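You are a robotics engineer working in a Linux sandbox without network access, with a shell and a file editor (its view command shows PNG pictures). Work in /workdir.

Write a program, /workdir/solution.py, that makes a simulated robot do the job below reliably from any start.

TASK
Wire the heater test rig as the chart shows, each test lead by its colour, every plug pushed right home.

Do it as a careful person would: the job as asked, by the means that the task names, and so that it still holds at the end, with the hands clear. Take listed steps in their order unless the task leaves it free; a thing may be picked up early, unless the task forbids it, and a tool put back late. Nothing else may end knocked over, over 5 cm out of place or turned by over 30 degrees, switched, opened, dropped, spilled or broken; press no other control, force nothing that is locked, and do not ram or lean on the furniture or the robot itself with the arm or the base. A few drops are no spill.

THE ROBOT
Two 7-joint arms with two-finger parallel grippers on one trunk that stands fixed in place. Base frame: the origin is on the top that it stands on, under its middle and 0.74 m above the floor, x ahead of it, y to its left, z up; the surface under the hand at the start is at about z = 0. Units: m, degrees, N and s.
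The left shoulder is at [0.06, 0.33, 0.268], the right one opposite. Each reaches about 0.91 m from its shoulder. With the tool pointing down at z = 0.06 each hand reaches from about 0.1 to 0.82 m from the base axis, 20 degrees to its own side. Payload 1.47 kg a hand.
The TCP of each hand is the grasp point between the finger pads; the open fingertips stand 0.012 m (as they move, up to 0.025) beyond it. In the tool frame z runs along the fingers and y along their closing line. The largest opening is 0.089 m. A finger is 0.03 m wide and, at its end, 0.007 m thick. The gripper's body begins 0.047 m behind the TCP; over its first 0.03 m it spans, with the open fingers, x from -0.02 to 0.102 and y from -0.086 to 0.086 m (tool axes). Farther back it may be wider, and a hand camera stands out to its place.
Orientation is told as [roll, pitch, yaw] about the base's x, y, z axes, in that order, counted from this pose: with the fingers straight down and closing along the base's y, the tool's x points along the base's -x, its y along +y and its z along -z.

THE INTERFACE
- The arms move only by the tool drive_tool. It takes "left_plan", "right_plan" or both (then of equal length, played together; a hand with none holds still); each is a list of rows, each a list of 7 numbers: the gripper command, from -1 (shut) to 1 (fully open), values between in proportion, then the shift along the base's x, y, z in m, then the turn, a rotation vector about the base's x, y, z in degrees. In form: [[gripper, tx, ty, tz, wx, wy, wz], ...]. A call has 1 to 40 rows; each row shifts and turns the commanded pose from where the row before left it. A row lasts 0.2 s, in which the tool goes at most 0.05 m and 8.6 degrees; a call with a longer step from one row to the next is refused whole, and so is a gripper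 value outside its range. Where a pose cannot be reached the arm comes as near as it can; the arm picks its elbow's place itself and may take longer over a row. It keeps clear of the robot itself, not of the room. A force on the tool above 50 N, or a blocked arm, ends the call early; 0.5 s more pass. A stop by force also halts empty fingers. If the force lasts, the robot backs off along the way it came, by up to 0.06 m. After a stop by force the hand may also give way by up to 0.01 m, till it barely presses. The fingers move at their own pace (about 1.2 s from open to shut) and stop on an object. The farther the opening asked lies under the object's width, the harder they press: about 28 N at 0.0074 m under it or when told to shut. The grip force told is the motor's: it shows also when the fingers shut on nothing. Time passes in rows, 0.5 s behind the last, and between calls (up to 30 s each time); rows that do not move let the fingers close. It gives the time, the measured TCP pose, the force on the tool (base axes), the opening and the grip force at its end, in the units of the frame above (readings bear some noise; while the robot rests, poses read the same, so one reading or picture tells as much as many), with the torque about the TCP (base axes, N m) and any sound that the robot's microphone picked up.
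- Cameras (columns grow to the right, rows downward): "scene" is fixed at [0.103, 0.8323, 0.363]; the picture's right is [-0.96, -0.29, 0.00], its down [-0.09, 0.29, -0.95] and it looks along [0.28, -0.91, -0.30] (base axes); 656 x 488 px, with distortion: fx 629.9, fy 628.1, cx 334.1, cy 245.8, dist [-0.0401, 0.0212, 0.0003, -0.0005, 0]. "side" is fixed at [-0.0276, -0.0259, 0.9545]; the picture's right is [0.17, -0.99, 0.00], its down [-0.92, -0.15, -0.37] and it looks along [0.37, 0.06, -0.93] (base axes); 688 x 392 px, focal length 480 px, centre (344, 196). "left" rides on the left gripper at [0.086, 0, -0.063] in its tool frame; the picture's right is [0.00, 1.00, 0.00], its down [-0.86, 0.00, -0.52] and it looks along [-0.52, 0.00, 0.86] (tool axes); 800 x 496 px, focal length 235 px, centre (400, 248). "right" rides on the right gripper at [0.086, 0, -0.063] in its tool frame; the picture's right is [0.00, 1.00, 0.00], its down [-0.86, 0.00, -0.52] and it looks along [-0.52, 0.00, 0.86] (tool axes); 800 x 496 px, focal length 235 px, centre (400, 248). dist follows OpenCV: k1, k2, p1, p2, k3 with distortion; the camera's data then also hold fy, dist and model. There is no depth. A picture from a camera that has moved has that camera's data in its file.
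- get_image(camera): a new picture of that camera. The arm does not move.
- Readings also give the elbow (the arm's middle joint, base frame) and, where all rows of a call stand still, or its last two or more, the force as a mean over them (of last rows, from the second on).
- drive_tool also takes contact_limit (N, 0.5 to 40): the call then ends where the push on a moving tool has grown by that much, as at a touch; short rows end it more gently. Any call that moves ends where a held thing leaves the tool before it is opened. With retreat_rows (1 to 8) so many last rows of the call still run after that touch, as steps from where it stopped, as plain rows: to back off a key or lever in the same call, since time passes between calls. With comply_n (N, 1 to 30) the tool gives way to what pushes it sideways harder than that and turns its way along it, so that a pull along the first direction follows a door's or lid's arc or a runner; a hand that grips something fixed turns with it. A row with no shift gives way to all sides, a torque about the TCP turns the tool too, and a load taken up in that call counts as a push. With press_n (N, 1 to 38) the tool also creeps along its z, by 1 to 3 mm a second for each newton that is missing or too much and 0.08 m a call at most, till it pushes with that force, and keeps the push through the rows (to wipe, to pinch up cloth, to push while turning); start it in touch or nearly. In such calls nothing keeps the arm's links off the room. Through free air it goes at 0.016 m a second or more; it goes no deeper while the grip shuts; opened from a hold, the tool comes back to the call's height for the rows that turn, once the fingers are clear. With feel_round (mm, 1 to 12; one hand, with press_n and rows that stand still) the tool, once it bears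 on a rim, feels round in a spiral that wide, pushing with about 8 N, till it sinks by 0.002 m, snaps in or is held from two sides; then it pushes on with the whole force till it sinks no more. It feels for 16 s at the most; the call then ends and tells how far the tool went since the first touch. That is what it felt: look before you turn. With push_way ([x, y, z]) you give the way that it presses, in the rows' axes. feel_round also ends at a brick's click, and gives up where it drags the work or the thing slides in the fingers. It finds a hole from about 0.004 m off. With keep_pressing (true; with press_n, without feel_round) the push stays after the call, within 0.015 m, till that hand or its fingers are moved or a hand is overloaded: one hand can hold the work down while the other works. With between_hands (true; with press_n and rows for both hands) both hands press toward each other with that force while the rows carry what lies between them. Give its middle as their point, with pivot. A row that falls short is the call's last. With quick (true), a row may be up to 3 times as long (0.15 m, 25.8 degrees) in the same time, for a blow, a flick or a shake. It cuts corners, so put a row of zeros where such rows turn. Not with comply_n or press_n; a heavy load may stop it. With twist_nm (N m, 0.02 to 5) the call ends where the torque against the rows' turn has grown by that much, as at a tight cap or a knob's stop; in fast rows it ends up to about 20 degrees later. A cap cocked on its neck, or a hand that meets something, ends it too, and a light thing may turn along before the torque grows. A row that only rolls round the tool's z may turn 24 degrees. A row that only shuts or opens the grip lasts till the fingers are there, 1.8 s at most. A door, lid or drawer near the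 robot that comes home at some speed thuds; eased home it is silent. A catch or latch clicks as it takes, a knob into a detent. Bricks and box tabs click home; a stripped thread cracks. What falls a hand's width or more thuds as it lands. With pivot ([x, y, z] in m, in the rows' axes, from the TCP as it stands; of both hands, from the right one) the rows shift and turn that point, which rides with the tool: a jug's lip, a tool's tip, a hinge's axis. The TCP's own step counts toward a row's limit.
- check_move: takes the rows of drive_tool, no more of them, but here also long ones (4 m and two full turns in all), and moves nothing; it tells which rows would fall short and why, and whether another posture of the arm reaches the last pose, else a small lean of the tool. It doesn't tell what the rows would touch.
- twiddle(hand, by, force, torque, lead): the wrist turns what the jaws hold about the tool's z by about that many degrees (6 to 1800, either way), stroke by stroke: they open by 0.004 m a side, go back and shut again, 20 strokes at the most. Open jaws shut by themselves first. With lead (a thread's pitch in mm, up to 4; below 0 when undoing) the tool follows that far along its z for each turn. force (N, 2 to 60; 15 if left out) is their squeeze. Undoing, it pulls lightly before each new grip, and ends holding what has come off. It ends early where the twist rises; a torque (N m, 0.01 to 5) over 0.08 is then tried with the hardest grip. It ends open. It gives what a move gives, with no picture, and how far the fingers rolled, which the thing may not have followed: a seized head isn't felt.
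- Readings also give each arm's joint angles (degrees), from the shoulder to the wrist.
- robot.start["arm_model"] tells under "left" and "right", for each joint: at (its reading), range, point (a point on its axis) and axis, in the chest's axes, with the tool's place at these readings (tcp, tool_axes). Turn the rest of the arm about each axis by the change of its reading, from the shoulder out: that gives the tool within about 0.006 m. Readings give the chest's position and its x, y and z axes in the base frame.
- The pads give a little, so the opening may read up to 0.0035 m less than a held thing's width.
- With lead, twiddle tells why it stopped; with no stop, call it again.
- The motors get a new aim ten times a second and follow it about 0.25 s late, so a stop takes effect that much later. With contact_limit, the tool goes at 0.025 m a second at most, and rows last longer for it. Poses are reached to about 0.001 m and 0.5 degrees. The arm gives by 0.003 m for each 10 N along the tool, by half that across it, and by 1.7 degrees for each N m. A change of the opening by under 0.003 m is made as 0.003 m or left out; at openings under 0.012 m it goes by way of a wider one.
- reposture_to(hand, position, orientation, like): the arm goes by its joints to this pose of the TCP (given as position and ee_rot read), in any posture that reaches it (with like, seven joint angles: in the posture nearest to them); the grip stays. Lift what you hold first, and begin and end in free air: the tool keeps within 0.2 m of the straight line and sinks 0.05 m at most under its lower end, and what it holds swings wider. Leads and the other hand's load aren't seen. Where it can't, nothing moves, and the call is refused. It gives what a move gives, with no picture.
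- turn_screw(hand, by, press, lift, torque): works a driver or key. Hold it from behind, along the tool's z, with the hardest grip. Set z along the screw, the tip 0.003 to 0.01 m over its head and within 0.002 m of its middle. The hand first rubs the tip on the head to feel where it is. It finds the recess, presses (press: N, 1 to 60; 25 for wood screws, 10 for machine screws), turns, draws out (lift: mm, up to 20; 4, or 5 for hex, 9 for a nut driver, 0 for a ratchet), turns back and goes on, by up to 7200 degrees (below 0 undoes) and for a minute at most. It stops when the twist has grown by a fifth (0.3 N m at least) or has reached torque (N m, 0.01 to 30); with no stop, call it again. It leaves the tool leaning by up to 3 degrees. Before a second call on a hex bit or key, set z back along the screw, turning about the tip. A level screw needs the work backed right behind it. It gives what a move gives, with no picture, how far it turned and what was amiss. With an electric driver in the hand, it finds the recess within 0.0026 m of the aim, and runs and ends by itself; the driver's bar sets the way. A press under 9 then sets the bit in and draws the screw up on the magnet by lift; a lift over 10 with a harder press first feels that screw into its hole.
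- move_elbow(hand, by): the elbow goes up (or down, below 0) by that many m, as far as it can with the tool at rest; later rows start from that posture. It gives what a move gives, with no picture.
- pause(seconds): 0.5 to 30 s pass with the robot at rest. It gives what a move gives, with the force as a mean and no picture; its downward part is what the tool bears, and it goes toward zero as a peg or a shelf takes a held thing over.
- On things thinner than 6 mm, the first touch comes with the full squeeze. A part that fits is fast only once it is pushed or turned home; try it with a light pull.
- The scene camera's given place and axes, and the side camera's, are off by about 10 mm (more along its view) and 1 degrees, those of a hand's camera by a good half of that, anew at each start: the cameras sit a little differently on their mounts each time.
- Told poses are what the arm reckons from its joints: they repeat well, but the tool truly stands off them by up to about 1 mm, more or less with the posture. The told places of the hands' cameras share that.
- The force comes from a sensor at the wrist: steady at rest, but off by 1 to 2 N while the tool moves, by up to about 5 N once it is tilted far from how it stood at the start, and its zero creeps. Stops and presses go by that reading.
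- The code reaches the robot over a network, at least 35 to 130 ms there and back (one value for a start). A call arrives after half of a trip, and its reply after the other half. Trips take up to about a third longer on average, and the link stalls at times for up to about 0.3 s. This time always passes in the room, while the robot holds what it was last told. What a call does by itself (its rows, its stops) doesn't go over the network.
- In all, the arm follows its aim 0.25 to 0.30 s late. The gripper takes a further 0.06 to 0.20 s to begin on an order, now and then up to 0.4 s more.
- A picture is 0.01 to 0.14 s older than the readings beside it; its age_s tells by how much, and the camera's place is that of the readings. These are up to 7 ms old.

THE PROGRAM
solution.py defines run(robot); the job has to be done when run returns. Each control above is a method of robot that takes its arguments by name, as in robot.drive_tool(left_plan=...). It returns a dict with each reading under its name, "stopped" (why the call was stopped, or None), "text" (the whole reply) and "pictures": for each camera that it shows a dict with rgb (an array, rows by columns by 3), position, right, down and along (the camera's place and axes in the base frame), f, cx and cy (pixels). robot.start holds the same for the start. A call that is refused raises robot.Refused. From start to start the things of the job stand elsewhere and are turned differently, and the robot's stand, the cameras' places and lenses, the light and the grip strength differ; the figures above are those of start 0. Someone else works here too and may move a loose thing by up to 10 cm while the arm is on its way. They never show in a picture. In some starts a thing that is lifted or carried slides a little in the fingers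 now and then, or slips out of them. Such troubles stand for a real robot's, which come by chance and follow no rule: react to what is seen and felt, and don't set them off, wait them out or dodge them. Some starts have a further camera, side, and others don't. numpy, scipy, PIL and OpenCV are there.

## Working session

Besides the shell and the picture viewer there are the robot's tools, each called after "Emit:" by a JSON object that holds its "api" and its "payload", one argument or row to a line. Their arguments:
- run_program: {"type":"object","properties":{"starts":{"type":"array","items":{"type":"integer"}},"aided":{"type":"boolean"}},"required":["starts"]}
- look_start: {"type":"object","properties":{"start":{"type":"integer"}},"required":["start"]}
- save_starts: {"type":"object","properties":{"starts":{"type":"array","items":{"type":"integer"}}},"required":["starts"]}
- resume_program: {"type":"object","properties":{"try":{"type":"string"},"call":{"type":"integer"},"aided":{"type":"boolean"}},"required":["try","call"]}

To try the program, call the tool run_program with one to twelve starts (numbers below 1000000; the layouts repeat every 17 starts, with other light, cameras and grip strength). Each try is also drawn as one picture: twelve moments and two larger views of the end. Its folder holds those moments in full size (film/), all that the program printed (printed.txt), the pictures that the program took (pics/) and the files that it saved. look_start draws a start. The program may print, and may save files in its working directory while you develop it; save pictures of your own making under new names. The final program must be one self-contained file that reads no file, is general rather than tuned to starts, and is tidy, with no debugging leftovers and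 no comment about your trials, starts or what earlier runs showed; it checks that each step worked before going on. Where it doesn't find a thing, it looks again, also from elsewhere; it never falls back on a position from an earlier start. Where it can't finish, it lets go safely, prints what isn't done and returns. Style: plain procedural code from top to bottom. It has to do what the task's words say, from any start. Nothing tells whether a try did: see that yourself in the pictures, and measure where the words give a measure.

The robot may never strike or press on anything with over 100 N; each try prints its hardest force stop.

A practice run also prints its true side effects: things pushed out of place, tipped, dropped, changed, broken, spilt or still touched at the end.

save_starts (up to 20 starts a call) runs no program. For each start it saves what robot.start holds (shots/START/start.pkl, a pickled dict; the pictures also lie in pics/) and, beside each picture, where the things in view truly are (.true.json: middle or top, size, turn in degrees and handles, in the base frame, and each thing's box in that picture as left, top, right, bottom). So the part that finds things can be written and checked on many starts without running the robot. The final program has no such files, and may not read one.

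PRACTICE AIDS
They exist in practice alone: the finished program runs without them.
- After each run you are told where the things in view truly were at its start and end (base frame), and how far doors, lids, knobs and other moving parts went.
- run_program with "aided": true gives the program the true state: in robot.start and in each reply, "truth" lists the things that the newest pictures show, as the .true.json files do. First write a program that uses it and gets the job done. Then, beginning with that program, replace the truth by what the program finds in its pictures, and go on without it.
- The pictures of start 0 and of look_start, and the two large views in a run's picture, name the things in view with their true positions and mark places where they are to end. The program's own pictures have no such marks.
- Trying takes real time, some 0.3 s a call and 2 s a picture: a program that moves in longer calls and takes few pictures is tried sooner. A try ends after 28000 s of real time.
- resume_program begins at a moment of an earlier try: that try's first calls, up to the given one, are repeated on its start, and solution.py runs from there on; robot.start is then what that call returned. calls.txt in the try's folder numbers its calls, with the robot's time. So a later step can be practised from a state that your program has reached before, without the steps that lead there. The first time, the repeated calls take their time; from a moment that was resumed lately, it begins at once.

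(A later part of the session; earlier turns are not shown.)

```bash
cd /workdir && cat src/60_work.py
```

```text
# ---------------------------------------------------------------- handling the plugs

def view_from(job, back, left, height, pitch):
    """A view from that place in front of the rig, by whichever hand gets there; the hand at work is asked first."""
    for hand in sorted(job["rig"], key=lambda name: name not in job["out"]):
        pose = facing(job, hand, job["rig"][hand], back, left, height, 0.0, pitch)
        if within_reach(job, hand, pose):
            take_turn(job, hand)
            if travel(job, hand, pose):
                return hand, look(job, hand)
    return None, None


def choose(job):
    """Looks over the bench, from as many places as it takes, and picks the next grip."""
    begun = [colour for colour in COLOURS if len(empty_sockets(job, colour)) == 1]
    grips = []
    for back, left, pitch in ((0.12, 0.0, 9), (0.12, -0.17, 9), (0.12, 0.17, 9), (0.16, 0.0, 24)):
        hand, view = view_from(job, back, left, 0.24, pitch)
        grip = next_grip(job, hand, view) if view else None
        if grip:
            grips.append(grip)
            if grip["score"] > 0.8 and (grip["colour"] in begun or not begun):
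                break
    return min(grips, key=lambda grip: grip["rank"], default=None)


def close_in(job, grip):
    """Brings the hand over the chosen spot and works the grip out anew from a close picture."""
    hand, colour = grip["hand"], grip["colour"]
    take_turn(job, hand)
    for go in (travel, approach, approach):
        hover = above(job, hand, [*grip["spot"][:2], 0.0, grip["pose"][3], 0.0, 0.0], HOVER_Z)
        if not go(job, hand, hover):
            job["setbacks"].append((hand, grip["spot"]))
            return None
        view = look(job, hand)
        middle = (grip["spot"][:2] + grip["place"][:2]) / 2.0
        plan = plan_view(view, job["rig"][hand], [*middle, hover[3]], 0.3, 0.26, 0.0006)
        near = [place for place, _ in loose_plugs(job, hand, view, plan, colour)
                if np.linalg.norm(place[:2] - grip["place"][:2]) < 0.035]
        if not near:
            job["setbacks"].append((colour, grip["place"]))
            return None
        better = best_grip(job, plan, dict(grip, place=near[0]))
        if better is None:
            job["setbacks"].append((hand, grip["spot"]))
            return None
        grip = better
        aside = np.linalg.norm(grip["spot"][:2] - hover[:2])
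        if aside < (0.02 if grip["direct"] else 0.06) and abs(grip["pose"][3] - hover[3]) < 30.0:
            break
    return grip


def lower(job, hand, pose):
    """Lowers the nearly shut fingers to a pose, gently at the end. Gives how far they stopped from it."""
    set_fingers(job, hand, WORK_GAP)
    job["tare"][hand] = np.array(job["reply"][hand + "_wrist_force"])
    way = [above(job, hand, drawn_back(pose, height - pose[2]), height) for height in (HOVER_Z, CARRY_Z)]
    if move(job, hand, way + [drawn_back(pose, 0.07 - pose[2])], step=0.02):
        move(job, hand, [drawn_back(pose, back) for back in np.linspace(0.01, 0.0, 6)], step=0.005, contact_limit=5.0)
    return np.linalg.norm(measured(job, hand)[:3] - pose[:3])


def take(job, grip):
    """Shuts the fingers on the plug or cord, and notes how deep it sits in them. Tells whether they hold it alone."""
    hand, on_plug = grip["hand"], grip["along"] > PLUG_BACK
    off = lower(job, hand, drawn_back(grip["pose"], 0.0 if on_plug else -0.001))
    if off > 0.008 or np.linalg.norm(load(job, hand)) > 7.0:
        return False
    gap = set_fingers(job, hand, 0.0)
    if on_plug and gap > 0.0133:
        # A cord beside the plug is caught too: take the plug from just above it.
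        set_fingers(job, hand, WORK_GAP)
        move(job, hand, [drawn_back(job["aim"][hand], 0.0035)])
        gap = set_fingers(job, hand, 0.0)
    short = (grip["pose"][:3] - measured(job, hand)[:3]) @ axes_of(grip["pose"])[:, 2]
    grip["beyond"] = min(grip["beyond"] + short, TIP_REACH - 0.001)
    grip["direct"] = grip["direct"] and gap > 0.0105 and (short < 0.002 or setbacks(job, "laid", grip["spot"]) > 0.5)
    return 0.0015 < gap < (0.0133 if grip["along"] > -0.05 else 0.0055)


def set_down(job, hand):
    """Lowers what the hand holds till it touches."""
    move(job, hand, [at_height(job["aim"][hand], TIP_REACH + 0.004)], step=0.005, contact_limit=4.0)


def let_go(job, hand):
    set_fingers(job, hand, WORK_GAP)
    move(job, hand, [drawn_back(job["aim"][hand], max(CARRY_Z + 0.015 - job["aim"][hand][2], 0.0))], step=0.02)


def holds(job, hand):
    return job["reply"][hand + "_finger_gap"] > 0.0015


def bring(job, hand, poses):
    """Takes what is held through the poses, unless its cord catches. Tells whether it got there in the same hold."""
    held = job["reply"][hand + "_finger_gap"]
    return glide(job, hand, poses, step=0.02, contact_limit=7.0) and job["reply"][hand + "_finger_gap"] > 0.8 * held


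def carry(job, hand, goal):
    """Lifts what the hand holds and takes it over a pose."""
    lifted, goal = drawn_back(job["aim"][hand], max(CARRY_Z - job["aim"][hand][2], 0.0)), at_height(goal, CARRY_Z)
    parts = np.linspace(0.0, 1.0, 2 + int(np.linalg.norm((goal - lifted)[:2]) / 0.07))[1:-1]
    between = [kept_off(job, hand, lifted + (goal - lifted) * part, 0.012) for part in parts]
    return bring(job, hand, [lifted, *between, goal])


def lay_out(job, grip):
    """Lifts the whole lead clear by the held plug, and lays it out on top of the others, on the way to its socket."""
    hand, laying = grip["hand"], grip["layings"][grip["hand"]]
    lifted, top = drawn_back(job["aim"][hand], CARRY_Z - job["aim"][hand][2]), laying["way"][0]
    highs = [kept_off(job, hand, at_height(lifted + (top - lifted) * part, top[2]), 0.04)
             for part in np.arange(0.0, 1.0, 0.1)]
    if not bring(job, hand, [lifted, next((pose for pose in highs if free_aloft(job, hand, pose)), top), top]):
        return False
    grip["socket"], grip["far_end"], job["uppermost"] = laying["socket"], laying["far_end"][:2], grip["colour"]
    return bring(job, hand, laying["way"][1:])


def lay_down(job, grip):
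    """Sets what the hand still holds down at a better place, or else where it lay."""
    hand = grip["hand"]
    pose = resting_pose(job, grip) if holds(job, hand) else None
    if pose is not None:
        job["setbacks"].append(("laid", pose))
    if (pose is None or not carry(job, hand, pose)) and holds(job, hand):
        carry(job, hand, grip["pose"])
    if holds(job, hand):
        set_down(job, hand)


def socket_pose(job, hand, socket, yaw, out, beyond):
    """The pose, at about that yaw, that holds a plug in line with a socket, the TCP so far out from the rig's face."""
    rig = job["rig"][hand]
    return np.array([*from_frame(rig, -out, SOCKET_Y[socket], SOCKET_Z + beyond), yaw + wrap(rig[2] - yaw), 0.0, 0.0])


def press_home(job, hand, most, pitch=0.0):
    """Pushes the held plug on in short steps, with the hand kept at that pitch and free of side loads,
    till the push reaches so many newtons or the fingers slide. Tells whether it snapped in."""
    way, start = np.r_[unit(job["rig"][hand][2]), 0.0], measured(job, hand)
    onward, farthest = 0.0, 0.015
    for _ in range(24):
        force, now = load(job, hand), measured(job, hand)
        push, gone = -force @ way, (now - start)[:3] @ way
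        if "snap" in job["heard"]:
            most, farthest = min(most, 30.0), min(farthest, gone + 0.002)
        if push > most or gone > farthest:
            break
        side_load = force + push * way
        onward = 0.0 if onward and np.linalg.norm(side_load) > 2.5 else 0.003
        goal = job["aim"][hand] + np.r_[onward * way + side_load / 3500.0, 0.0, pitch - now[4], 0.0]
        # A pin that binds comes free when it is wiggled a little.
        wiggle = [goal + [-0.0008 * c * way[1], 0.0008 * c * way[0], 0.0016 * s, 0.0, 0.0, 0.0]
                  for c, s in unit(np.arange(0.0, 360.0, 45.0)).T if push > 14.0]
        stopped = drive(job, hand, rows_through(job["aim"][hand], [goal, *wiggle, goal], 0.0, 0.04))["stopped"]
        job["aim"][hand] = measured(job, hand) if stopped else goal
        if stopped:
            break
    move(job, hand, [np.r_[start[:3] + (gone + 0.0025 - push / 10000.0) * way, start[3], pitch, 0.0]], step=0.005)
    return "snap" in job["heard"]


def hold_in_socket(job, hand, socket, along):
    """Takes a new hold on the plug that sticks in a socket. Tells whether the fingers found it."""
    set_fingers(job, hand, WORK_GAP)
    pose = socket_pose(job, hand, socket, job["aim"][hand][3], PIN_TIP - along - 0.011, TIP_REACH - 0.007)
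    move(job, hand, [pose], step=0.005)
    return set_fingers(job, hand, 0.0) > 0.005


def push_from_behind(job, hand, socket):
    """Pushes a plug home by the step behind its body, where the fingers can't slide. Tells whether it snapped in."""
    return hold_in_socket(job, hand, socket, TAIL_HOLD) and press_home(job, hand, 38.0)


def pull_back(job, hand, distance):
    goal = job["aim"][hand] - distance * np.r_[unit(job["rig"][hand][2]), np.zeros(4)]
    return move(job, hand, [goal], step=0.003, contact_limit=30.0)


def pin_depth(job, grip):
    """How far the held plug's pin is in past the rig's face."""
    held = drawn_back(measured(job, grip["hand"]), -grip["beyond"])
    return into_frame(job["rig"][grip["hand"]], held)[0] + PIN_TIP - grip["along"]


def feel_for_hole(job, hand):
    way = [*unit(job["rig"][hand][2]).tolist(), 0.0]
    drive(job, hand, [[-1.0] + [0.0] * 6] * 4, press_n=10.0, feel_round=5.0, push_way=way)
    job["aim"][hand] = measured(job, hand)


def start_pin(job, grip):
    """Carries the held plug to its socket and feels its pin into the hole. Tells whether it got to the socket."""
    hand, length = grip["hand"], PIN_TIP - grip["along"]
    yaw = socket_yaw(job, hand, job["aim"][hand][3], grip["socket"])
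    far, near, level, inside = (socket_pose(job, hand, grip["socket"], yaw, length - depth, grip["beyond"] + rise)
                                for depth, rise in ((-0.013, 0.0), (-0.010, 0.012), (-0.006, 0.0), (0.010, 0.0)))
    far, near, level = (kept_off(job, hand, pose, -0.003) for pose in (far, near, level))
    if not (carry(job, hand, far) and move(job, hand, [near, level], step=0.005, contact_limit=8.0)):
        return False
    move(job, hand, [inside], step=0.002, contact_limit=5.0)
    if pin_depth(job, grip) < 0.007:
        feel_for_hole(job, hand)
    droop = job["aim"][hand][2] - level[2]
    if 0.002 < pin_depth(job, grip) < 0.0105 and abs(droop) > 0.0015:
        # The plug sits askew in the fingers: the hand tips about the pin till the plug is level.
        tilt = float(np.clip(-droop / length, -0.12, 0.12))
        grip["pitch"] = np.degrees(tilt)
        shift = tilt * np.r_[grip["beyond"] * unit(yaw), length]
        move(job, hand, [np.r_[job["aim"][hand][:3] + shift, level[3], grip["pitch"], 0.0]], step=0.001)
        feel_for_hole(job, hand)
    return True


def plug_in(job, grip):
    """Puts the held plug into its socket and pushes it home; else draws it out again. Tells whether it stays in."""
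    hand, socket = grip["hand"], grip["socket"]
    job["heard"] = ""
    if not start_pin(job, grip):
        return False
    if pin_depth(job, grip) < 0.006:
        pull_back(job, hand, max(pin_depth(job, grip), 0.0) + 0.008)
        return False
    for distance in (0.007, 0.03):
        if press_home(job, hand, 22.0, grip.pop("pitch", 0.0)) or push_from_behind(job, hand, socket):
            job["home"].add(socket)
            return True
        if not hold_in_socket(job, hand, socket, BODY_HOLD):
            return False
        came_out = pull_back(job, hand, distance) and job["reply"][hand + "_finger_gap"] > 0.0105
    return not came_out


def handle(job, grip):
    """One go at a plug: plugs it in if it can be held for that, else lays it down better."""
    grip = close_in(job, grip)
    if grip is None:
        return
    if not take(job, grip):
        job["setbacks"].append(("grip", grip["spot"]))
    elif grip["direct"] and (not grip["layings"] or lay_out(job, grip)) and plug_in(job, grip):
        job["seated"].add(grip["socket"])
    else:
        job["setbacks"].append(("grip", grip["spot"]))
        lay_down(job, grip)
    let_go(job, grip["hand"])


def seated_fit(job, hand, view, socket):
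    """How much a plug of the right colour shows in that socket, and how far it stands out from being home."""
    rig = job["rig"][hand]
    place, colour = seat(rig, socket), job["wiring"][socket]
    fit, score = settle(plan_view(view, rig, place, 0.16, 0.12, 0.0006, SOCKET_Z), colour, place, 0.005, 2.0, 9)
    return score, -into_frame(place, fit)[0]


def inspect(job):
    """Looks at every socket, and corrects what is noted of the plugs that are in and of those that are home.

    Gives the sockets whose plug needs another push, or looks as if it might."""
    doubtful = set()
    for sockets in ((0, 1, 2), (3, 4, 5, 6), (7, 8, 9)):
        hand, view = view_from(job, 0.01, SOCKET_Y[list(sockets)].mean(), 0.14, 0)
        for socket in sockets if view else ():
            score, proud = seated_fit(job, hand, view, socket)
            if score > 0.7:
                job["seated"].add(socket)
            elif score < 0.35:
                job["seated"].discard(socket)
            if score < 0.35 or proud > 0.0035:
                job["home"].discard(socket)
            elif proud > 0.002:
                doubtful.add(socket)
    return sorted(job["seated"] - (job["home"] - doubtful))


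def press_again(job, socket):
    """Pushes home a plug that is in its socket but may stand out."""
    for hand in sorted(job["rig"], key=lambda name: name not in job["out"]):
        rig = job["rig"][hand]
        yaw = wound_yaw(job, hand, seat(rig, socket), rig[2])
        if not can_plug_in(job, hand, yaw, socket):
            continue
        take_turn(job, hand)
        pose = socket_pose(job, hand, socket, yaw, PIN_TIP - TAIL_HOLD - 0.011, TIP_REACH - 0.007)
        job["heard"] = ""
        if travel(job, hand, kept_off(job, hand, at_height(pose, HOVER_Z), 0.0)):
            if lower(job, hand, pose) < 0.003 and push_from_behind(job, hand, socket):
                job["home"].add(socket)
            let_go(job, hand)
            return
```

```bash
cd /workdir && cat src/50_plan.py src/90_run.py
```

```text
# ---------------------------------------------------------------- choosing what to take, and how
# A grip is a dict. It names a plug (colour, place, socket) and the hand and pose that hold it, at a spot "along" its
# axis from its middle and "beyond" the TCP. It is "direct" where the plug can go into its socket as it is held.

def sockets_of(job, colour):
    return [k for k, name in enumerate(job["wiring"]) if name == colour]


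def empty_sockets(job, colour):
    return [k for k in sockets_of(job, colour) if k not in job["seated"]]


def finished(job):
    return [colour for colour in COLOURS if not empty_sockets(job, colour)]


def lying_over(job, colour):
    """The finished leads whose loops may lie over this one, and would be lifted with it."""
    return [] if colour == job["uppermost"] else finished(job)


def seat(rig, socket):
    """The place of a plug that is right home in that socket."""
    return np.array([*from_frame(rig, -BODY_FRONT, SOCKET_Y[socket])[:2], rig[2]])


def setbacks(job, kind, place):
    """How often something of that kind has gone wrong at that place, or near it."""
    return sum(max(0.0, 1.0 - np.linalg.norm(place[:2] - where[:2]) / 0.04)
               for what, where in job["setbacks"] if what == kind)


def loose_plugs(job, hand, view, plan, colour):
    """The plugs of a colour that lie on the bench, with their likeness; not the rig, seated plugs or the arms' feet."""
    rig, plugs = job["rig"][hand], []
    for place, score in find_plugs(plan, colour):
        ahead, left = into_frame(rig, place)
        raised = onto_level(view, project(view, np.array([*place[:2], PLUG_RADIUS])), SOCKET_Z)
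        on_rig = ahead > -0.003 and abs(left) < RIG_HALF_LENGTH + 0.5 * ahead
        seated = any(np.linalg.norm(raised[:2] - seat(rig, k)[:2]) < 0.015
                     for k in sockets_of(job, colour) if k in job["seated"])
        on_foot = any(np.linalg.norm(place[:2] - shoulder(job, arm)) < 0.075 for arm in HANDS)
        score -= 0.12 * setbacks(job, colour, place)
        if score > 0.6 and not (on_rig or seated or on_foot):
            plugs.append((place, score))
    return sorted(plugs, key=lambda plug: -plug[1])


def in_loops(job, rig, points, colours, margin=0.015):
    """Whether each point lies within the loop that one of these leads makes once it is plugged in."""
    ahead, left = into_frame(rig, points)
    inside = np.zeros(np.shape(ahead), bool)
    for colour in colours:
        first, second = SOCKET_Y[sockets_of(job, colour)]
        across = (2.0 * left - first - second) / (first - second + 2.0 * margin)
        out = ahead / (0.215 + margin - 0.4 * (first - second))
        inside |= np.abs(across) ** 3 + np.abs(out) ** 3 < 1.0
    return inside


def other_things(plan, colour):
    """A mask of all that isn't of this colour, and of what can't be seen."""
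    return (np.max([layer for name, layer in plan["layers"].items() if name != colour], 0) > 0.45).astype(np.float32)


def bulky(plan, mask):
    """Those parts of a mask that are thicker than a cord or two."""
    return cv2.morphologyEx(mask, cv2.MORPH_OPEN, disc(round(0.004 / plan["cell"])))


def litter(plan, mask, places, half_length, inner, outer):
    """Square centimetres of a mask beside each place, from inner to outer on both sides of its middle line."""
    ahead, side, left = lattice(np.arange(-half_length, half_length + 0.001, 0.002), [-1.0, 1.0],
                                np.arange(inner + 0.001, outer, 0.002))
    return 0.04 * read_plan(plan, mask, spread(places, ahead, side * left), 1.0).sum(1)


def crowding(rig, plan, colour, places):
    """How hemmed in by other things and by the rig a plug of that colour would lie at each place."""
    things = np.maximum(other_things(plan, colour), 0.5 * bulky(plan, other_things(plan, None)))
    haze = sum(2.0 * cv2.GaussianBlur(things, (0, 0), size / plan["cell"]) for size in (0.012, 0.025))
    points = spread(places, np.array([-0.07, -0.045, -0.025, -0.01, 0.0, 0.015]), 0.0)
    return read_plan(plan, haze, points, 1.0).mean(1) + 8.0 * np.maximum(0.0, into_frame(rig, points)[0].max(1) + 0.065)


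def holds_along(plan, colour, place):
    """Places to hold a plug or its cord, each with how far it lies ahead of the plug's middle
    and how much is in the fingers' way."""
    alongs = np.arange(0.012, -0.026, -0.004)
    cord = trace_cord(plan, colour, place, 20)
    spots = [np.r_[place[:2] + along * unit(place[2]), place[2]] for along in alongs] + cord
    alongs = np.r_[alongs, PLUG_BACK - 0.01 * np.arange(1, len(cord) + 1)]
    others, outer = other_things(plan, colour), WORK_GAP / 2 + 0.008
    across = np.clip(litter(plan, others, spots, 0.017, 0.0, 0.004) - 0.4 * (alongs > -0.002) - 0.08, 0.0, 0.4)
    beside = litter(plan, others, spots, 0.015, 0.004, 0.010)
    beside += litter(plan, other_things(plan, None), spots, 0.015, 0.010, outer)
    blocked = np.minimum(litter(plan, bulky(plan, others), spots, 0.016, 0.004, outer), 0.6)
    clutter = 12.0 * (across + blocked) + np.where(alongs > PLUG_BACK, 1.5, 7.0) * np.minimum(beside, 1.5)
    return zip(alongs, spots, clutter)


def grip_pose(spot, yaw, roll, radius):
    """The pose that holds a round thing lying at that spot with the lower fingertip just over the bench,
    and how far the thing's axis then is beyond the TCP."""
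    lean = np.radians(abs(roll))
    beyond = TIP_REACH - (radius - 0.0004 - (WORK_GAP / 2 + 0.007) * np.sin(lean)) / np.cos(lean)
    return drawn_back(np.array([*spot[:2], radius, yaw, 0.0, roll]), beyond), beyond


def has_room(job, hand, pose):
    """Whether fingers, knuckles and camera stay off the rig and the seated plugs at that pose."""
    along, side, rise = lattice([-0.015, 0.0, 0.015], [-1.0, 1.0], np.arange(0.0, 0.1, 0.004))
    flare = np.interp(rise, [0.016, 0.018, 0.04, 0.048, 0.062, 0.068, 0.1],
                      [0.0075, 0.012, 0.012, 0.018, 0.031, 0.045, 0.05])
    back, across = lattice([0.03, 0.066, 0.102], [-0.045, 0.0, 0.045])
    outline = np.vstack([np.column_stack([along, side * (WORK_GAP / 2 + flare), TIP_REACH - rise]),
                         np.column_stack([back, across, np.full(9, -0.047)])])
    points = pose[:3] + outline @ axes_of(pose).T
    ahead, left = into_frame(job["rig"][hand], points)
    height = np.where(np.abs(left) < RIG_HALF_LENGTH + 0.003, 0.076 * (ahead > -0.003) + 0.022 * (ahead > 0.015), 0.0)
    for socket in job["seated"]:
        height = np.maximum(height, 0.042 * ((np.abs(left - SOCKET_Y[socket]) < 0.01) & (ahead > -0.046)))
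    return bool(np.all((height == 0.0) | (points[:, 2] > height)))


def elbow_room(job, hand, xy):
    """How far that place on the bench lies within the stretch that this hand can come down on."""
    return min(leeway(job, hand, xy), spare_reach(job, hand, above(job, hand, xy, TRAVEL_Z)) + 0.005)


def can_hold_at(job, hand, xy, yaw, margin=0.0):
    return -8.0 < winding(job, hand, xy, yaw) < 368.0 and elbow_room(job, hand, xy) > margin


def loop_side(job, socket):
    """1 for the left one of a lead's two sockets, -1 for the right one."""
    return 1 if socket == min(sockets_of(job, job["wiring"][socket])) else -1


def socket_yaw(job, hand, yaw, socket):
    """The yaw at the socket for a plug held at that yaw, turning the way that leaves its cord a plain loop."""
    lean = -60.0 * loop_side(job, socket)
    return yaw + wrap(job["rig"][hand][2] - yaw - lean) + lean


def can_plug_in(job, hand, yaw, socket, along=BODY_HOLD):
    before = from_frame(job["rig"][hand], along - PIN_TIP - 0.006, SOCKET_Y[socket])
    return can_hold_at(job, hand, before, socket_yaw(job, hand, yaw, socket), -0.007)


def ways_to_hold(job, spot):
    """Each hand and yaw that can hold something lying at that spot, and whether the hand then faces its way."""
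    yaws = wrap(spot[2]) + 180.0 * np.arange(-3, 4)
    return [(hand, yaw, abs(wrap(yaw - spot[2])) < 90.0)
            for hand in job["rig"] for yaw in yaws if can_hold_at(job, hand, spot, yaw)]


def awkwardness(job, place, socket):
    """How doubtful it is that a plug coming to lie about there could be taken straight to that socket."""
    return np.mean([min([0.45 * (not (facing_on and can_plug_in(job, hand, yaw, socket)))
                         + 8.0 * max(0.0, 0.04 - elbow_room(job, hand, place))
                         + 0.003 * abs(wrist_strain(job, hand, place, yaw))
                         for hand, yaw, facing_on in ways_to_hold(job, place + [0.0, 0.0, turn])], default=2.0)
                    for turn in (-20.0, 20.0)])


def lead_shapes(job, rig, socket):
    """Ways for a lead to lie with one plug in that socket: an array of ways by places along it by x, y and heading."""
    part = np.linspace(0.0, 1.0, 14)
    bow, swing = lattice(np.arange(0.0, 171.0, 8.0), np.arange(-70.0, 141.0, 5.0))
    turned = np.outer(bow, np.sin(np.pi / 2 * part) ** 2) + np.outer(swing, part * (2.0 - part))
    headings = rig[2] + 180.0 + loop_side(job, socket) * turned
    points = seat(rig, socket)[:2] + np.cumsum(np.moveaxis(unit(headings), 0, -1), 1) * LEAD_LENGTH / len(part)
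    ahead, left = into_frame(rig, points)
    free = (ahead[:, -1] < -0.05) & (np.abs(left[:, -1]) < 0.26)
    for middle, _ in columns(job, None):
        free &= np.linalg.norm(points - middle, axis=-1).min(1) > 0.095
    return np.dstack([points, headings])[free]


def laying_way(job, hand, shape):
    """Poses that set the hanging far plug down at the end of a shape and pay the cord out along it."""
    rig = job["rig"][hand]
    turns = wound_yaw(job, hand, shape[0], rig[2]) - rig[2]
    pin = np.r_[shape[-1, :2] + PIN_TIP * unit(shape[-1, 2]), shape[-1, 2]]
    marks, way = [pin, *shape[-2:3:-2]], []
    for mark, part in zip(marks, np.linspace(0.0, 0.92, len(marks))):
        yaw = mark[2] - 180.0 + turns
        for _ in range(2):
            yaw -= wrist_strain(job, hand, mark[:2] + HANG_BEHIND * unit(yaw), yaw)
        height = TIP_REACH + (HANG_BELOW - TIP_REACH) * (1.0 - part ** 1.3) ** (1.0 / 1.3)
        way.append(np.array([*mark[:2] + HANG_BEHIND * unit(yaw), height, yaw, 0.0, 0.0]))
    descent = [kept_off(job, hand, pose, 0.046 * (pose[2] > 0.14)) for pose in way[1:]]
    return [at_height(way[0], HANG_BELOW + 0.04), way[0], *descent]


def free_aloft(job, hand, pose):
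    """Whether the hand can be at a high pose, clear of the parked arm and with bench under it."""
    offset = pose[:2] - shoulder(job, next(arm for arm in HANDS if arm != hand))
    return (within_reach(job, hand, pose) and np.linalg.norm(offset) > 0.235
            and (pose[2] < 0.33 or HANDS[hand] * offset[1] > 0.14)
            and into_frame(job["rig"][hand], pose)[0] < -0.045)


def best_laying(job, plan, colour, hand):
    """For a lead with both ends loose: the socket for the plug that this hand takes, and the way there
    that leaves the far plug lying clear and ready. None if the hand has no such way."""
    rig, best = job["rig"][hand], {"cost": 2.0}
    for socket, other in (sockets_of(job, colour), sockets_of(job, colour)[::-1]):
        if not can_plug_in(job, hand, wound_yaw(job, hand, seat(rig, socket), rig[2]), socket):
            continue
        shapes = lead_shapes(job, rig, socket)
        slack = LEAD_LENGTH - np.linalg.norm(shapes[:, -1, :2] - shapes[:, 1, :2], axis=1)
        costs = crowding(rig, plan, colour, shapes[:, -1]) + np.maximum(0.0, slack - 0.1)
        for k in np.argsort(costs):
            if costs[k] >= best["cost"]:
                break
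            cost = costs[k] + awkwardness(job, shapes[k, -1], other)
            if cost < best["cost"]:
                way = laying_way(job, hand, shapes[k])
                cost += 0.002 * abs(wrap(way[0][3] + 180.0 - shapes[k, -1, 2]))
                if cost < best["cost"] and all(free_aloft(job, hand, pose) for pose in way[:-1]):
                    best = {"cost": cost, "socket": socket, "way": way, "far_end": shapes[k, -1]}
    return best if "way" in best else None


def least_lean(job, hand, spot, yaw, radius):
    """The most upright grip at that spot that has room, as grip_pose gives it; None if there is none."""
    for roll in (0, 4, -4, 8, -8, 10, -10, 12, -12, 15, -15):
        pose, beyond = grip_pose(spot, yaw, roll, radius)
        if beyond < TIP_REACH - 0.001 and has_room(job, hand, pose):
            return pose, beyond
    return None, None


def best_grip(job, plan, plug):
    """The cheapest grip on that plug or its cord: one that serves to plug it in, else one to lay it down better.

    Where the plug comes with a grip, only those by the same hand at about the same yaw count."""
    grips, layings = [], plug["layings"]
    for along, spot, clutter in holds_along(plan, plug["colour"], plug["place"]):
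        for hand, yaw, facing_on in ways_to_hold(job, spot):
            if along < -0.07 and not facing_on:
                continue
            if "pose" in plug and (hand != plug["hand"] or abs(yaw - plug["pose"][3]) > 80.0):
                continue
            pose, beyond = least_lean(job, hand, spot, yaw, PLUG_RADIUS if along > PLUG_BACK else CORD_RADIUS)
            if pose is None:
                continue
            direct = facing_on and -0.021 < along < -0.003 and beyond < TIP_REACH - 0.002
            direct = direct and (hand in layings if layings else can_plug_in(job, hand, yaw, plug["socket"], along))
            cost = 20.0 * abs(along - BODY_HOLD) + 0.04 * abs(pose[5]) + clutter
            cost += 3.0 * (not direct) + 0.5 * (not facing_on)
            cost += 10.0 * max(0.0, 0.06 - elbow_room(job, hand, spot))
            cost += 0.02 * abs(wrist_strain(job, hand, spot, yaw))
            cost += 4.0 * setbacks(job, hand, spot) + 2.5 * setbacks(job, "grip", spot)
            cost += 6.0 * in_loops(job, job["rig"][hand], spot, lying_over(job, plug["colour"]))
            if not direct:
                # The wrist needs room to turn the plug toward its socket before laying it down.
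                turn = socket_yaw(job, hand, spot[2], plug["socket"]) - spot[2]
                cost += min(1.0, 0.015 * abs(wrist_strain(job, hand, spot, yaw + turn)))
            elif layings:
                cost += min(2.5, 5.0 * (layings[hand]["cost"] - min(laying["cost"] for laying in layings.values())))
            grips.append(dict(plug, cost=cost, hand=hand, pose=pose, beyond=beyond,
                              along=along, spot=spot, direct=direct))
    return min(grips, key=lambda grip: grip["cost"], default=None)


def burial(job, rig, spot, colour):
    """How much that lead, once it is plugged in, would be in the way of a grip at that spot."""
    ahead, left = into_frame(rig, spot)
    under_plug = ahead > -0.075 and np.abs(left - SOCKET_Y[sockets_of(job, colour)]).min() < 0.05
    return 6.0 * in_loops(job, rig, spot, [colour], 0.025) + 15.0 * under_plug


def first_lead(job, rig, grips):
    """The lead to begin with, so that each other one keeps an end free for its turn; else the one nearest the rig."""
    lanes = {grip["colour"]: into_frame(rig, (grip["place"][:2] + grip["far_end"]) / 2.0)[0] for grip in grips}
    ends = [(grip["colour"], grip["rank"], {name: burial(job, rig, grip["spot"], name) for name in lanes})
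            for grip in grips]

    def trouble(order):
        return sum(20.0 * turn * lanes[colour]
                   + min((0.7 if turn else 1.0) * rank + sum(buried[name] for name in order[:turn])
                         for owner, rank, buried in ends if owner == colour)
                   for turn, colour in enumerate(order))

    return min(permutations(lanes), key=trouble)[0]


def grips_on_lead(job, hand, view, plan, colour):
    """The best grip on each loose plug of a lead."""
    rig, empty, grips = job["rig"][hand], empty_sockets(job, colour), []
    plugs = loose_plugs(job, hand, view, plan, colour)[:len(empty)]
    to_lay_out = plugs and len(empty) == 2 and colour != job["uppermost"]
    layings = {arm: best_laying(job, plan, colour, arm) for arm in job["rig"] if to_lay_out}
    for k, (place, score) in enumerate(plugs):
        far_end = plugs[1 - k][0][:2] if len(plugs) == 2 else place[:2] - LEAD_LENGTH * unit(place[2])
        grip = best_grip(job, plan, {
            "colour": colour, "place": place, "score": score, "bench": plan, "far_end": far_end,
            "begun": len(empty) == 1,
            "socket": empty[0 if into_frame(rig, place)[1] > into_frame(rig, far_end)[1] else -1],
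            "layings": {arm: laying for arm, laying in layings.items() if laying}})
        if grip:
            grips.append(dict(grip, rank=grip["cost"] + 15.0 * max(0.0, 0.78 - score) + 20.0 * (not grip["begun"])))
    return grips


def next_grip(job, hand, view):
    """The best grip that this view of the bench offers. A lead with one end in comes before the others."""
    rig = job["rig"][hand]
    plan = plan_view(view, rig, [*from_frame(rig, -0.17, 0.0)[:2], rig[2]], 0.58, 1.1, 0.001)
    grips = [grip for colour in COLOURS if empty_sockets(job, colour)
             for grip in grips_on_lead(job, hand, view, plan, colour)]
    urgent = [grip for grip in grips if (grip["begun"] or grip["colour"] == job["uppermost"]) and grip["cost"] < 16.0]
    if grips and not urgent:
        colour = first_lead(job, rig, grips)
        urgent = [grip for grip in grips if grip["colour"] == colour]
    return min(urgent, key=lambda grip: grip["rank"], default=None)


def resting_pose(job, grip):
    """Where to set the hand down so that its plug lies clear, within its cord's reach, and ready to be plugged in."""
    hand, colour, length = grip["hand"], grip["colour"], -grip["along"]
    rig, now = job["rig"][hand], job["aim"][hand]
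    ahead, left, turn = lattice(np.arange(-0.30, -0.055, 0.012), np.arange(-0.30, 0.25, 0.02),
                                np.arange(-120.0, 121.0, 20.0))
    spots, headings = from_frame(rig, ahead, left)[:, :2], grip["spot"][2] + now[3] - grip["pose"][3] + turn
    costs = np.abs(np.linalg.norm(spots - now[:2], axis=1) - 0.03) + 0.0008 * np.abs(turn)
    if length < 0.05:
        places = np.column_stack([spots + length * unit(headings).T, headings])
    else:
        trail = grip["place"][:2] - spots
        share = np.minimum(1.0, length / np.linalg.norm(trail, axis=1))
        places = np.column_stack([spots + trail * share[:, None], bearing(trail.T)])
        costs += 0.003 * np.abs(wrap(places[:, 2] - headings))
    anchors = [from_frame(rig, -0.06, SOCKET_Y[k])[:2] for k in sockets_of(job, colour) if k in job["seated"]]
    chords = spots - (anchors[0] if anchors else grip["far_end"])
    spans = np.linalg.norm(chords, axis=1) + length + 0.065 * len(anchors)
    bends = np.abs(wrap(bearing(chords.T) - headings))
    if anchors or colour == job["uppermost"]:
        costs += 0.002 * np.maximum(0.0, bends - 50.0) + np.maximum(0.0, 0.265 - spans)
        costs[spans > 0.36] = np.inf
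    else:
        costs += 0.002 * np.maximum(0.0, bends - 15.0) + 2.0 * np.maximum(0.0, 0.39 - spans)
    costs += crowding(rig, grip["bench"], colour, places) + 0.5 * in_loops(job, rig, places, lying_over(job, colour))
    best = (np.inf, None)
    for k in np.argsort(costs):
        if costs[k] >= best[0]:
            break
        pose = np.array([*spots[k], TIP_REACH + 0.002, now[3] + turn[k], 0.0, 0.0])
        if can_hold_at(job, hand, pose, pose[3]) and has_room(job, hand, pose):
            cost = costs[k] + 2.5 * awkwardness(job, places[k], grip["socket"]) + 0.1 * setbacks(job, "laid", pose)
            best = min(best, (cost, pose), key=lambda choice: choice[0])
    return best[1]


def survey(job):
    """Finds the rig, learns how the cameras sit and reads the chart. Gives what went wrong, or None."""
    first, rig = search_rig(job)
    if rig is None:
        return "the rig wasn't found"
    for hand in sorted(HANDS, key=lambda name: name != first):
        take_turn(job, hand)
        if calibrate(job, hand, rig):
            rig = job["rig"][hand]
            job["wiring"] = job["wiring"] or study_chart(job, hand)
    return None if job["wiring"] else "the chart couldn't be read"


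def wire_up(job):
    """Plugs in what lies loose, checks the sockets, and makes good what the check finds."""
    for goes in (30, 10, 5):
        for _ in range(goes):
            grip = choose(job) if len(job["seated"]) < len(SOCKET_Y) else None
            if grip is None:
                break
            handle(job, grip)
        to_push = inspect(job)
        if len(job["home"]) == len(SOCKET_Y) and not to_push:
            return
        for socket in to_push:
            press_again(job, socket)


def report(job):
    """Prints each plug that isn't known to be home."""
    for socket, colour in enumerate(job["wiring"] or []):
        if socket not in job["home"]:
            state = "may not be right home in" if socket in job["seated"] else "is still missing from"
            print(f"Not done: the {colour} plug {state} socket {socket + 1} from the left.")


def withdraw(job):
    """Sets down whatever is still held, and takes the hands clear."""
    for hand in sorted(job["out"]):
        if job["gap"][hand] == 0.0:
            set_down(job, hand)
            let_go(job, hand)
        park(job, hand)


def run(robot):
    job = {
        "robot": robot,
        "reply": robot.start,                    # the newest readings
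        "gap": dict.fromkeys(HANDS, WORK_GAP),   # the opening last asked of each hand
        "tare": dict.fromkeys(HANDS, 0.0),       # what each force sensor reads in free air
        "out": set(HANDS),                       # the hands that aren't parked
        "heard": "",                             # the sounds since a plug set out for its socket
        "mount": {},                             # each hand camera's mount error
        "rig": {},                               # the rig's frame as each hand finds it
        "wiring": None,                          # the chart's colour for each socket
        "seated": set(),                         # the sockets with a plug in them
        "home": set(),                           # those of them whose plug has snapped home
        "uppermost": None,                       # the lead last laid on top of the others
        "setbacks": [],                          # what has gone wrong, and where
    }
    job["aim"] = {hand: measured(job, hand) for hand in HANDS}
    try:
        trouble = survey(job)
        if trouble:
            print(f"Nothing is wired: {trouble}.")
        else:
            wire_up(job)
    except robot.Refused as refusal:
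        print(f"The wiring was broken off, as the robot refused a move: {refusal}")
    report(job)
    withdraw(job)
```

```bash
cd /workdir && cat src/20_see.py src/30_plugs.py src/x_log.py; cat ct.sh lg.sh; ls runs | tail -30
```

```text
# ---------------------------------------------------------------- pictures and geometry

def placed(picture, mount):
    """The picture with its camera's place corrected by the mount's error (shift and turn, in camera axes)."""
    axes = np.column_stack([picture["right"], picture["down"], picture["along"]])
    return {"rgb": picture["rgb"], "f": picture["f"], "centre": np.array([picture["cx"], picture["cy"]]) - 0.5,
            "eye": np.asarray(picture["position"]) + axes @ mount[:3],
            "axes": axes @ Rotation.from_rotvec(mount[3:]).as_matrix()}


def project(view, points):
    local = (points - view["eye"]) @ view["axes"]
    return local[..., :2] / np.maximum(local[..., 2:], 1e-4) * view["f"] + view["centre"]


def rays(view, pixels):
    flat = (np.asarray(pixels, float) - view["centre"]) / view["f"]
    return np.concatenate([flat, np.ones_like(flat[..., :1])], -1) @ view["axes"].T


def onto_level(view, pixels, height):
    """The points at that height that these pixels show."""
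    ways = rays(view, pixels)
    return view["eye"] + ways * (height - view["eye"][2]) / np.minimum(ways[..., 2:], -1e-4)


def sample(image, pixels, outside=0.0):
    grid = np.asarray(pixels, np.float32)
    flat = grid if grid.ndim == 3 else grid.reshape(-1, 1, 2)
    values = cv2.remap(image, flat[..., 0], flat[..., 1], cv2.INTER_LINEAR, borderValue=(outside,) * 3)
    return values.reshape(grid.shape[:-1] + image.shape[2:])


def from_frame(frame, ahead, left, height=0.0):
    """Base coordinates of points given in a level frame [x, y, yaw]."""
    ahead, left, height = np.broadcast_arrays(ahead, left, height)
    c, s = unit(frame[2])
    return np.stack([frame[0] + c * ahead - s * left, frame[1] + s * ahead + c * left, height], -1)


def into_frame(frame, points):
    offset = np.asarray(points)[..., :2] - np.asarray(frame[:2])
    return offset @ unit(frame[2]), offset @ unit(frame[2] + 90.0)


def lattice(*ticks):
    """Every combination of the ticks, as one row of values for each list of them."""
    return np.stack([axis.ravel() for axis in np.meshgrid(*ticks, indexing="ij")])


def disc(radius):
    return cv2.getStructuringElement(cv2.MORPH_ELLIPSE, (2 * radius + 1, 2 * radius + 1))


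def blobs(mask, smallest, largest):
    """Middles of the roundish patches of a mask."""
    _, _, stats, middles = cv2.connectedComponentsWithStats(mask.astype(np.uint8))
    width, height, area = stats[1:, 2], stats[1:, 3], stats[1:, 4]
    keep = (area >= smallest) & (area <= largest) & (width < 2.5 * height) & (height < 2.5 * width)
    keep &= area > 0.45 * width * height
    return middles[1:][keep]


# ---------------------------------------------------------------- the rig and its chart

def brassiness(rgb):
    """How much yellower than the picture as a whole each pixel is."""
    image = cv2.GaussianBlur(rgb.astype(np.float32), (0, 0), 0.7)
    warm, cold = (image[..., 0] + image[..., 1]) / 2.0, image[..., 2]
    return warm - cold * np.median((warm + 1.0) / (cold + 1.0))


def best_row(points, spacings, slack):
    """Finds the sockets' pattern (five pairs in a row) among points of a plane.

    Gives the count of matches, the row's middle, and the step that stands for 1 m along the sockets' y."""
    best = (0.0, None, None)
    first, second = np.triu_indices(10, 4)
    span = SOCKET_Y[first] - SOCKET_Y[second]
    for a in points:
        for b in points[points[:, 1] < a[1]]:
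            steps = (a - b) / span[:, None]
            scale = np.linalg.norm(steps, axis=1)
            fits = (scale > spacings[0]) & (scale < spacings[1])
            if not fits.any():
                continue
            middles = a - steps[fits] * SOCKET_Y[first[fits], None]
            row = middles[:, None] + steps[fits][:, None] * SOCKET_Y[None, :, None]
            apart = np.linalg.norm(row[:, :, None] - points, axis=-1).min(-1) / scale[fits, None]
            score = np.clip(1.2 - 0.4 * apart / slack, 0.0, 1.0) * (apart < slack)
            k = score.sum(1).argmax()
            if score[k].sum() > best[0]:
                best = (score[k].sum(), middles[k], steps[fits][k])
    return best


def peak_shift(three):
    """Where the peak lies, in steps from the middle one of three values."""
    return 0.5 * (three[0] - three[2]) / min(three[0] - 2.0 * three[1] + three[2], -1e-9)


def find_rings(view, rig):
    """Pixels of the empty sockets' middles, by socket number, looked for near where the rig's frame puts them."""
    cell, half, aside, upward = 0.0004, 24, 45, 60
    brass = brassiness(view["rgb"])
    radius = cell * np.hypot(*np.mgrid[-half:half + 1, -half:half + 1])
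    pattern = cv2.GaussianBlur(((radius < RING_RADIUS) & (radius > HOLE_RADIUS)).astype(np.float32), (0, 0), 1.5)
    ups, lefts = cell * np.mgrid[-half - upward:half + upward + 1, -half - aside:half + aside + 1]
    found = {}
    for k, y in enumerate(SOCKET_Y):
        pixels = project(view, from_frame(rig, 0.0, y + lefts, SOCKET_Z + ups))
        match = cv2.matchTemplate(sample(brass, pixels), pattern, cv2.TM_CCOEFF_NORMED)
        row, column = np.unravel_index(match.argmax(), match.shape)
        if match.max() > 0.8 and 0 < row < 2 * upward and 0 < column < 2 * aside:
            up = row - upward + peak_shift(match[row - 1:row + 2, column])
            left = column - aside + peak_shift(match[row, column - 1:column + 2])
            found[k] = project(view, from_frame(rig, 0.0, y + left * cell, SOCKET_Z + up * cell))
    return found


def find_rig(view):
    """The rig's frame, roughly, from the row of brass rings on its dark face; None if it isn't seen."""
    brass = brassiness(view["rgb"])
    grey = cv2.GaussianBlur(view["rgb"].astype(np.float32).mean(2), (0, 0), 1.0)
    ground = cv2.morphologyEx(grey, cv2.MORPH_OPEN, disc(9))
    rise = cv2.morphologyEx(brass, cv2.MORPH_TOPHAT, disc(12)) / (ground + 10.0)
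    best = (8.0, None, None)
    for level in (0.6, 0.45, 0.3, 0.2):
        mask = ndimage.binary_fill_holes((rise > level) & (ground < 0.75 * np.median(grey)))
        spots = onto_level(view, blobs(mask, 12, 700), SOCKET_Z)[:, :2]
        spots = spots[np.linalg.norm(spots, axis=1) < 1.0]
        if 8 <= len(spots) <= 60:
            best = max(best, best_row(spots, (0.8, 1.27), 0.006), key=lambda row: row[0])
    _, middle, step = best
    if middle is None:
        return None
    # The row's true length tells how far it is from the camera.
    rig = np.r_[view["eye"][:2] + (middle - view["eye"][:2]) / np.linalg.norm(step), bearing(step) - 90.0]
    return rig if len(find_rings(view, rig)) >= 2 else None


# ---------------------------------------------------------------- the leads
# A plug's place is a level frame [x, y, heading of its pin].

def bench_colour(view, rig):
    """The colour of the bare bench in front of the rig, as this picture shows it."""
    points = from_frame(rig, *lattice(np.arange(-0.3, -0.02, 0.005), np.arange(-0.4, 0.4, 0.005)))
    shades = sample(view["rgb"], project(view, points)).astype(np.float32)
    shades = shades[shades.min(1) > 20.0] + 6.0
    return np.median(shades / shades[:, 1:2], 0) * np.median(shades[:, 1]) - 6.0


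def plan_view(view, rig, frame, depth, width, cell, height=PLUG_RADIUS):
    """The bench around a frame as seen from straight above, with how much of each lead's colour each cell shows."""
    ahead, left = np.arange(-depth / 2, depth / 2, cell), np.arange(-width / 2, width / 2, cell)
    pixels = project(view, from_frame(frame, ahead[:, None], left[None, :], height))
    tall, wide = view["rgb"].shape[:2]
    seen = ((pixels > 1.0) & (pixels < [wide - 2.0, tall - 2.0])).all(-1)
    image = sample(view["rgb"], np.clip(pixels, 0.0, [wide - 1.0, tall - 1.0]))
    red, blue, light = cv2.split(tint(cv2.GaussianBlur(image.astype(np.float32), (0, 0), 0.7), bench_colour(view, rig)))
    cool = cv2.GaussianBlur(blue - red, (0, 0), 0.0012 / cell)
    bare = ((np.abs(cool) < 0.045) & (light > -1.0)).astype(np.float32)
    shade, weight = (cv2.GaussianBlur(layer, (0, 0), 0.012 / cell) for layer in (light * bare, bare))
    pale = cv2.dilate(np.where(cool < 0.22, cool, 0.0) * (light * weight > shade + 0.1 * weight),
                      disc(round(0.002 / cell)))
    deep_red = cv2.dilate(red + 2.0 * np.minimum(blue, 0.0), disc(round(0.0016 / cell))) > 0.38
    shares = {"white": (light - shade / (weight + 1e-4) + blue) / 0.25 * (pale > 0.04) * (np.abs(cool) < 0.22),
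              "brown": (red + 0.17 * np.minimum(blue, 0.0)) / 0.28 * ~deep_red, "red": red / 0.65 * deep_red,
              "yellow": -(blue + np.maximum(red, 0.0)) / 0.55, "blue": (blue - red) / 0.75}
    layers = {name: (np.clip(1.25 * share - 0.25, 0.0, 1.0) * seen).astype(np.float32)
              for name, share in shares.items()}
    layers["unseen"] = (~seen).astype(np.float32)
    return {"frame": frame, "corner": np.array([left[0], ahead[0]]), "cell": cell, "layers": layers}


def read_plan(plan, layer, points, outside=0.0):
    """What a layer of a plan view holds at these points of the bench."""
    ahead, left = into_frame(plan["frame"], points)
    return sample(layer, (np.stack([left, ahead], -1) - plan["corner"]) / plan["cell"], outside)


def spread(places, ahead, left):
    """Points given in a plug's own frame, for each of many places: an array of places by points by x and y."""
    places = np.asarray(places, float).reshape(-1, 3)
    c, s = unit(places[:, 2:])
    return np.stack([places[:, :1] + c * ahead - s * left, places[:, 1:2] + s * ahead + c * left], -1)


def likeness(plan, colour, places):
    """How much what lies at each place looks like a plug of that colour with the start of its cord, up to 1."""
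    ahead, left = lattice(np.arange(-0.040, 0.0211, 0.002), np.arange(-0.0105, 0.011, 0.0015))
    radius = np.interp(ahead, [PLUG_BACK - 0.001, PLUG_BACK + 0.001, BODY_BACK], [CORD_RADIUS, 0.0036, PLUG_RADIUS])
    inside = np.minimum(radius - np.abs(left), BODY_FRONT + 0.0015 - ahead)
    shape = np.clip(0.5 + inside / 0.002, 0.0, 1.0)
    counts = (ahead < BODY_FRONT + 0.002) | (np.abs(left) > 0.0025) | (colour != "white")
    shape = shape[counts] - shape[counts].mean()
    shown = read_plan(plan, plan["layers"][colour], spread(places, ahead[counts], left[counts]))
    shown -= shown.mean(1, keepdims=True)
    return 2.0 * (shown @ shape) / ((shown ** 2).sum(1) + shape @ shape)


def settle(plan, colour, place, shift, turn, rounds):
    """Moves a place, in ever smaller steps, to where it fits a plug best. Gives the place and its likeness."""
    steps = lattice(*[[-1.0, 0.0, 1.0]] * 3).T
    for _ in range(rounds):
        shifts = spread(place, steps[:, 0] * shift, steps[:, 1] * shift / 2.0)[0]
        guesses = np.column_stack([shifts, place[2] + steps[:, 2] * turn])
        scores = likeness(plan, colour, guesses)
        place, shift, turn = guesses[scores.argmax()], shift * 0.65, turn * 0.65
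    return place, scores.max()


def trace_cord(plan, colour, place, count):
    """Up to so many places along the cord behind a plug, a centimetre apart."""
    spots = [np.r_[place[:2] + PLUG_BACK * unit(place[2]), place[2]]]
    turns, lengths = np.arange(-24.0, 25.0, 4.0), -np.arange(0.003, 0.022, 0.003)
    for _ in range(count):
        guesses = np.column_stack([np.tile(spots[-1][:2], (len(turns), 1)), spots[-1][2] + turns])
        shown = read_plan(plan, plan["layers"][colour], spread(guesses, lengths, 0.0)).mean(1) - 0.003 * np.abs(turns)
        if shown.max() < 0.15:
            break
        heading = guesses[shown.argmax(), 2]
        spots.append(np.r_[spots[-1][:2] - 0.01 * unit(heading), heading])
    return spots[1:]


def find_plugs(plan, colour):
    """Places that look like a plug of that colour, each with its likeness, the likeliest first."""
    near, around = (cv2.GaussianBlur(plan["layers"][colour], (0, 0), size / plan["cell"]) for size in (0.004, 0.014))
    bulk = near - around
    highest = ndimage.maximum_filter(bulk, round(0.012 / plan["cell"]))
    peaks = np.argwhere((bulk > 0.25) & (around < 0.5) & (bulk >= highest))
    found = []
    for peak in sorted(peaks, key=lambda cell: -bulk[tuple(cell)])[:40]:
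        left, ahead = plan["corner"] + peak[::-1] * plan["cell"]
        along, headings = lattice(np.arange(-0.016, 0.0161, 0.004), np.arange(0.0, 360.0, 12.0))
        guesses = np.column_stack([from_frame(plan["frame"], ahead, left)[:2] + (along * unit(headings)).T, headings])
        scores = likeness(plan, colour, guesses)
        best = guesses[scores.argmax()]
        turned = guesses[(scores * (np.abs(wrap(headings - best[2])) > 90.0)).argmax()]
        for start in (best, turned):
            place, score = settle(plan, colour, start, 0.003, 5.0, 8)
            found.append((place, score - 0.025 * (4 - len(trace_cord(plan, colour, place, 4)))))
    plugs = []
    for place, score in sorted(found, key=lambda fit: -fit[1]):
        if score > 0.5 and all(np.linalg.norm(place[:2] - other[:2]) > 0.035 for other, _ in plugs):
            plugs.append((place, score))
    return plugs


# dev-only logging wrapper
LOG = open("log.txt", "w")
np.set_printoptions(suppress=True, linewidth=200)
def note(*w): print(*w, file=LOG, flush=True)
def _trace(job, hand, n, options):
    r = job["reply"]
    note("  ", r["time_s"], hand[0], n, r[hand + "_position"], r[hand + "_ee_rot"], "F", r[hand + "_wrist_force"], "gap", r[hand + "_finger_gap"],
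         "el", np.round(r[hand + "_elbow"], 2).tolist(), "q", np.round(r[hand + "_joint angles"]).astype(int).tolist(), options or "", r.get("heard", ""), (r["stopped"] or "")[:110])
def _tell(word, g):
    if g: note(word, g["colour"], g["socket"], g["hand"], "direct" if g["direct"] else "relay", "cost %.2f along %.3f roll %d mess 0" % (g["cost"], g["along"], g["pose"][5]), np.round(g["place"], 4), round(g["pose"][3]))
def _after(name, f):
    g = globals()[name]
    def w(*a, **k):
        r = g(*a, **k); f(r, *a, **k); return r
    globals()[name] = w
_after("drive", lambda r, job, hand, rows, **o: _trace(job, hand, len(rows), o))
_after("reposture", lambda r, job, hand, *a: _trace(job, hand, 0, "reposture") if r else note("refused"))
_after("choose", lambda r, job: (note("shot p%03d_over" % job["reply"]["time_s"]), _tell("plan", r)))
_after("close_in", lambda r, *a: _tell("close", r))
_after("take", lambda r, job, g: note("took", job["reply"][g["hand"] + "_finger_gap"], r))
_after("lay_out", lambda r, job, g: note("fly", g["socket"], r))
_after("lay_down", lambda r, *a: note("lay down"))
_after("press_home", lambda r, *a: note("press", a[2], r))
_after("plug_in", lambda r, *a: note("SEATED" if r else "FAILED"))
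_after("seated_fit", lambda r, *a: note("check", "%.0f/%.1f" % (r[0] * 100, r[1] * 1000)))
_after("press_again", lambda r, job, k: note("again", k))
#!/bin/bash
awk -v a=$2 -v b=$3 '{if($1>=a&&$1<=b) printf "%s%s%.1f ", ($1%5==0?"["$1"]":""), substr($4,1,1), $2-t; t=$2} END{print ""}' runs/$1/calls.txt
#!/bin/bash
# one line per go
grep -v -E "^calib|^chart|^plugs|^   push" runs/$1/log.txt | grep -v -E "^shot p[0-9]+_(close|pre|post|seated|calib|chart|search|held|down|check)" | python3 -c "
import sys,re
out=''
for l in sys.stdin:
    if re.match(r'   [0-9]',l):
        if 'passed its limit' in l or 'blocked' in l or 'above 50' in l or 'left the' in l or 'no longer' in l: out+=' !!'+l.split()[0]+l[l.index('):')+1:].strip()[:28]
        continue
    l=l.strip()
    if l.startswith('shot'): out+='\n'+l[6:9]; continue
    if l.startswith('plan'): w=l.split(); l='%s%s %s%s c%.1f'%(w[1][:3],w[2],w[3][0].upper(),w[4][0],float(w[6]))
    elif l.startswith('close'): w=l.split(); l='>%s%d r%s m%.1f'%(w[4][0],round(float(w[8])*1e3),w[10],float(w[12]))
    elif l.startswith('check'): l=l[6:]
    elif l.startswith('refused'): l='REF'
    else: l=re.sub(r'-?\d+\.\d*(e[-+]\d+)?',lambda m:'%.3g'%(float(m.group())*(1e3 if abs(float(m.group()))<0.5 else 1)),l); l=re.sub(r' +',' ',l).replace('True','T').replace('False','F').replace('press','P').replace('took','t').replace('lay down','lay').replace('SEATED','OK')
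    out+=' '+l[:70]
out=re.sub(r'feel \S+ off \[[^]]*\] P (\d+) \S+ T OK',r'f\1 OK',out); out=re.sub(r'P (\d+) \S+ T OK',r'p\1 OK',out); out=re.sub(r'(fly \d \S+) \[[^]]*\]',r'\1',out)
print(out.replace(' r0',' ').replace(' m0.0','').replace('>d-8 ','').replace('  ',' '))"
022_start3544
022_start3562
022_start3580
022_start3598
023_start3616
023_start3634
023_start3652
023_start3670
023_start3688
024_start3670
025_start5101
025_start5103
025_start5104
025_start5106
025_start5108
025_start5109
025_start5110
025_start5113
025_start5114
025_start5115
025_start5116
025_start5132
026_start5115
026_start5132
027_start5115
028_start5115
029_start5115
030_start5132
031_start5132
032_start5132
```

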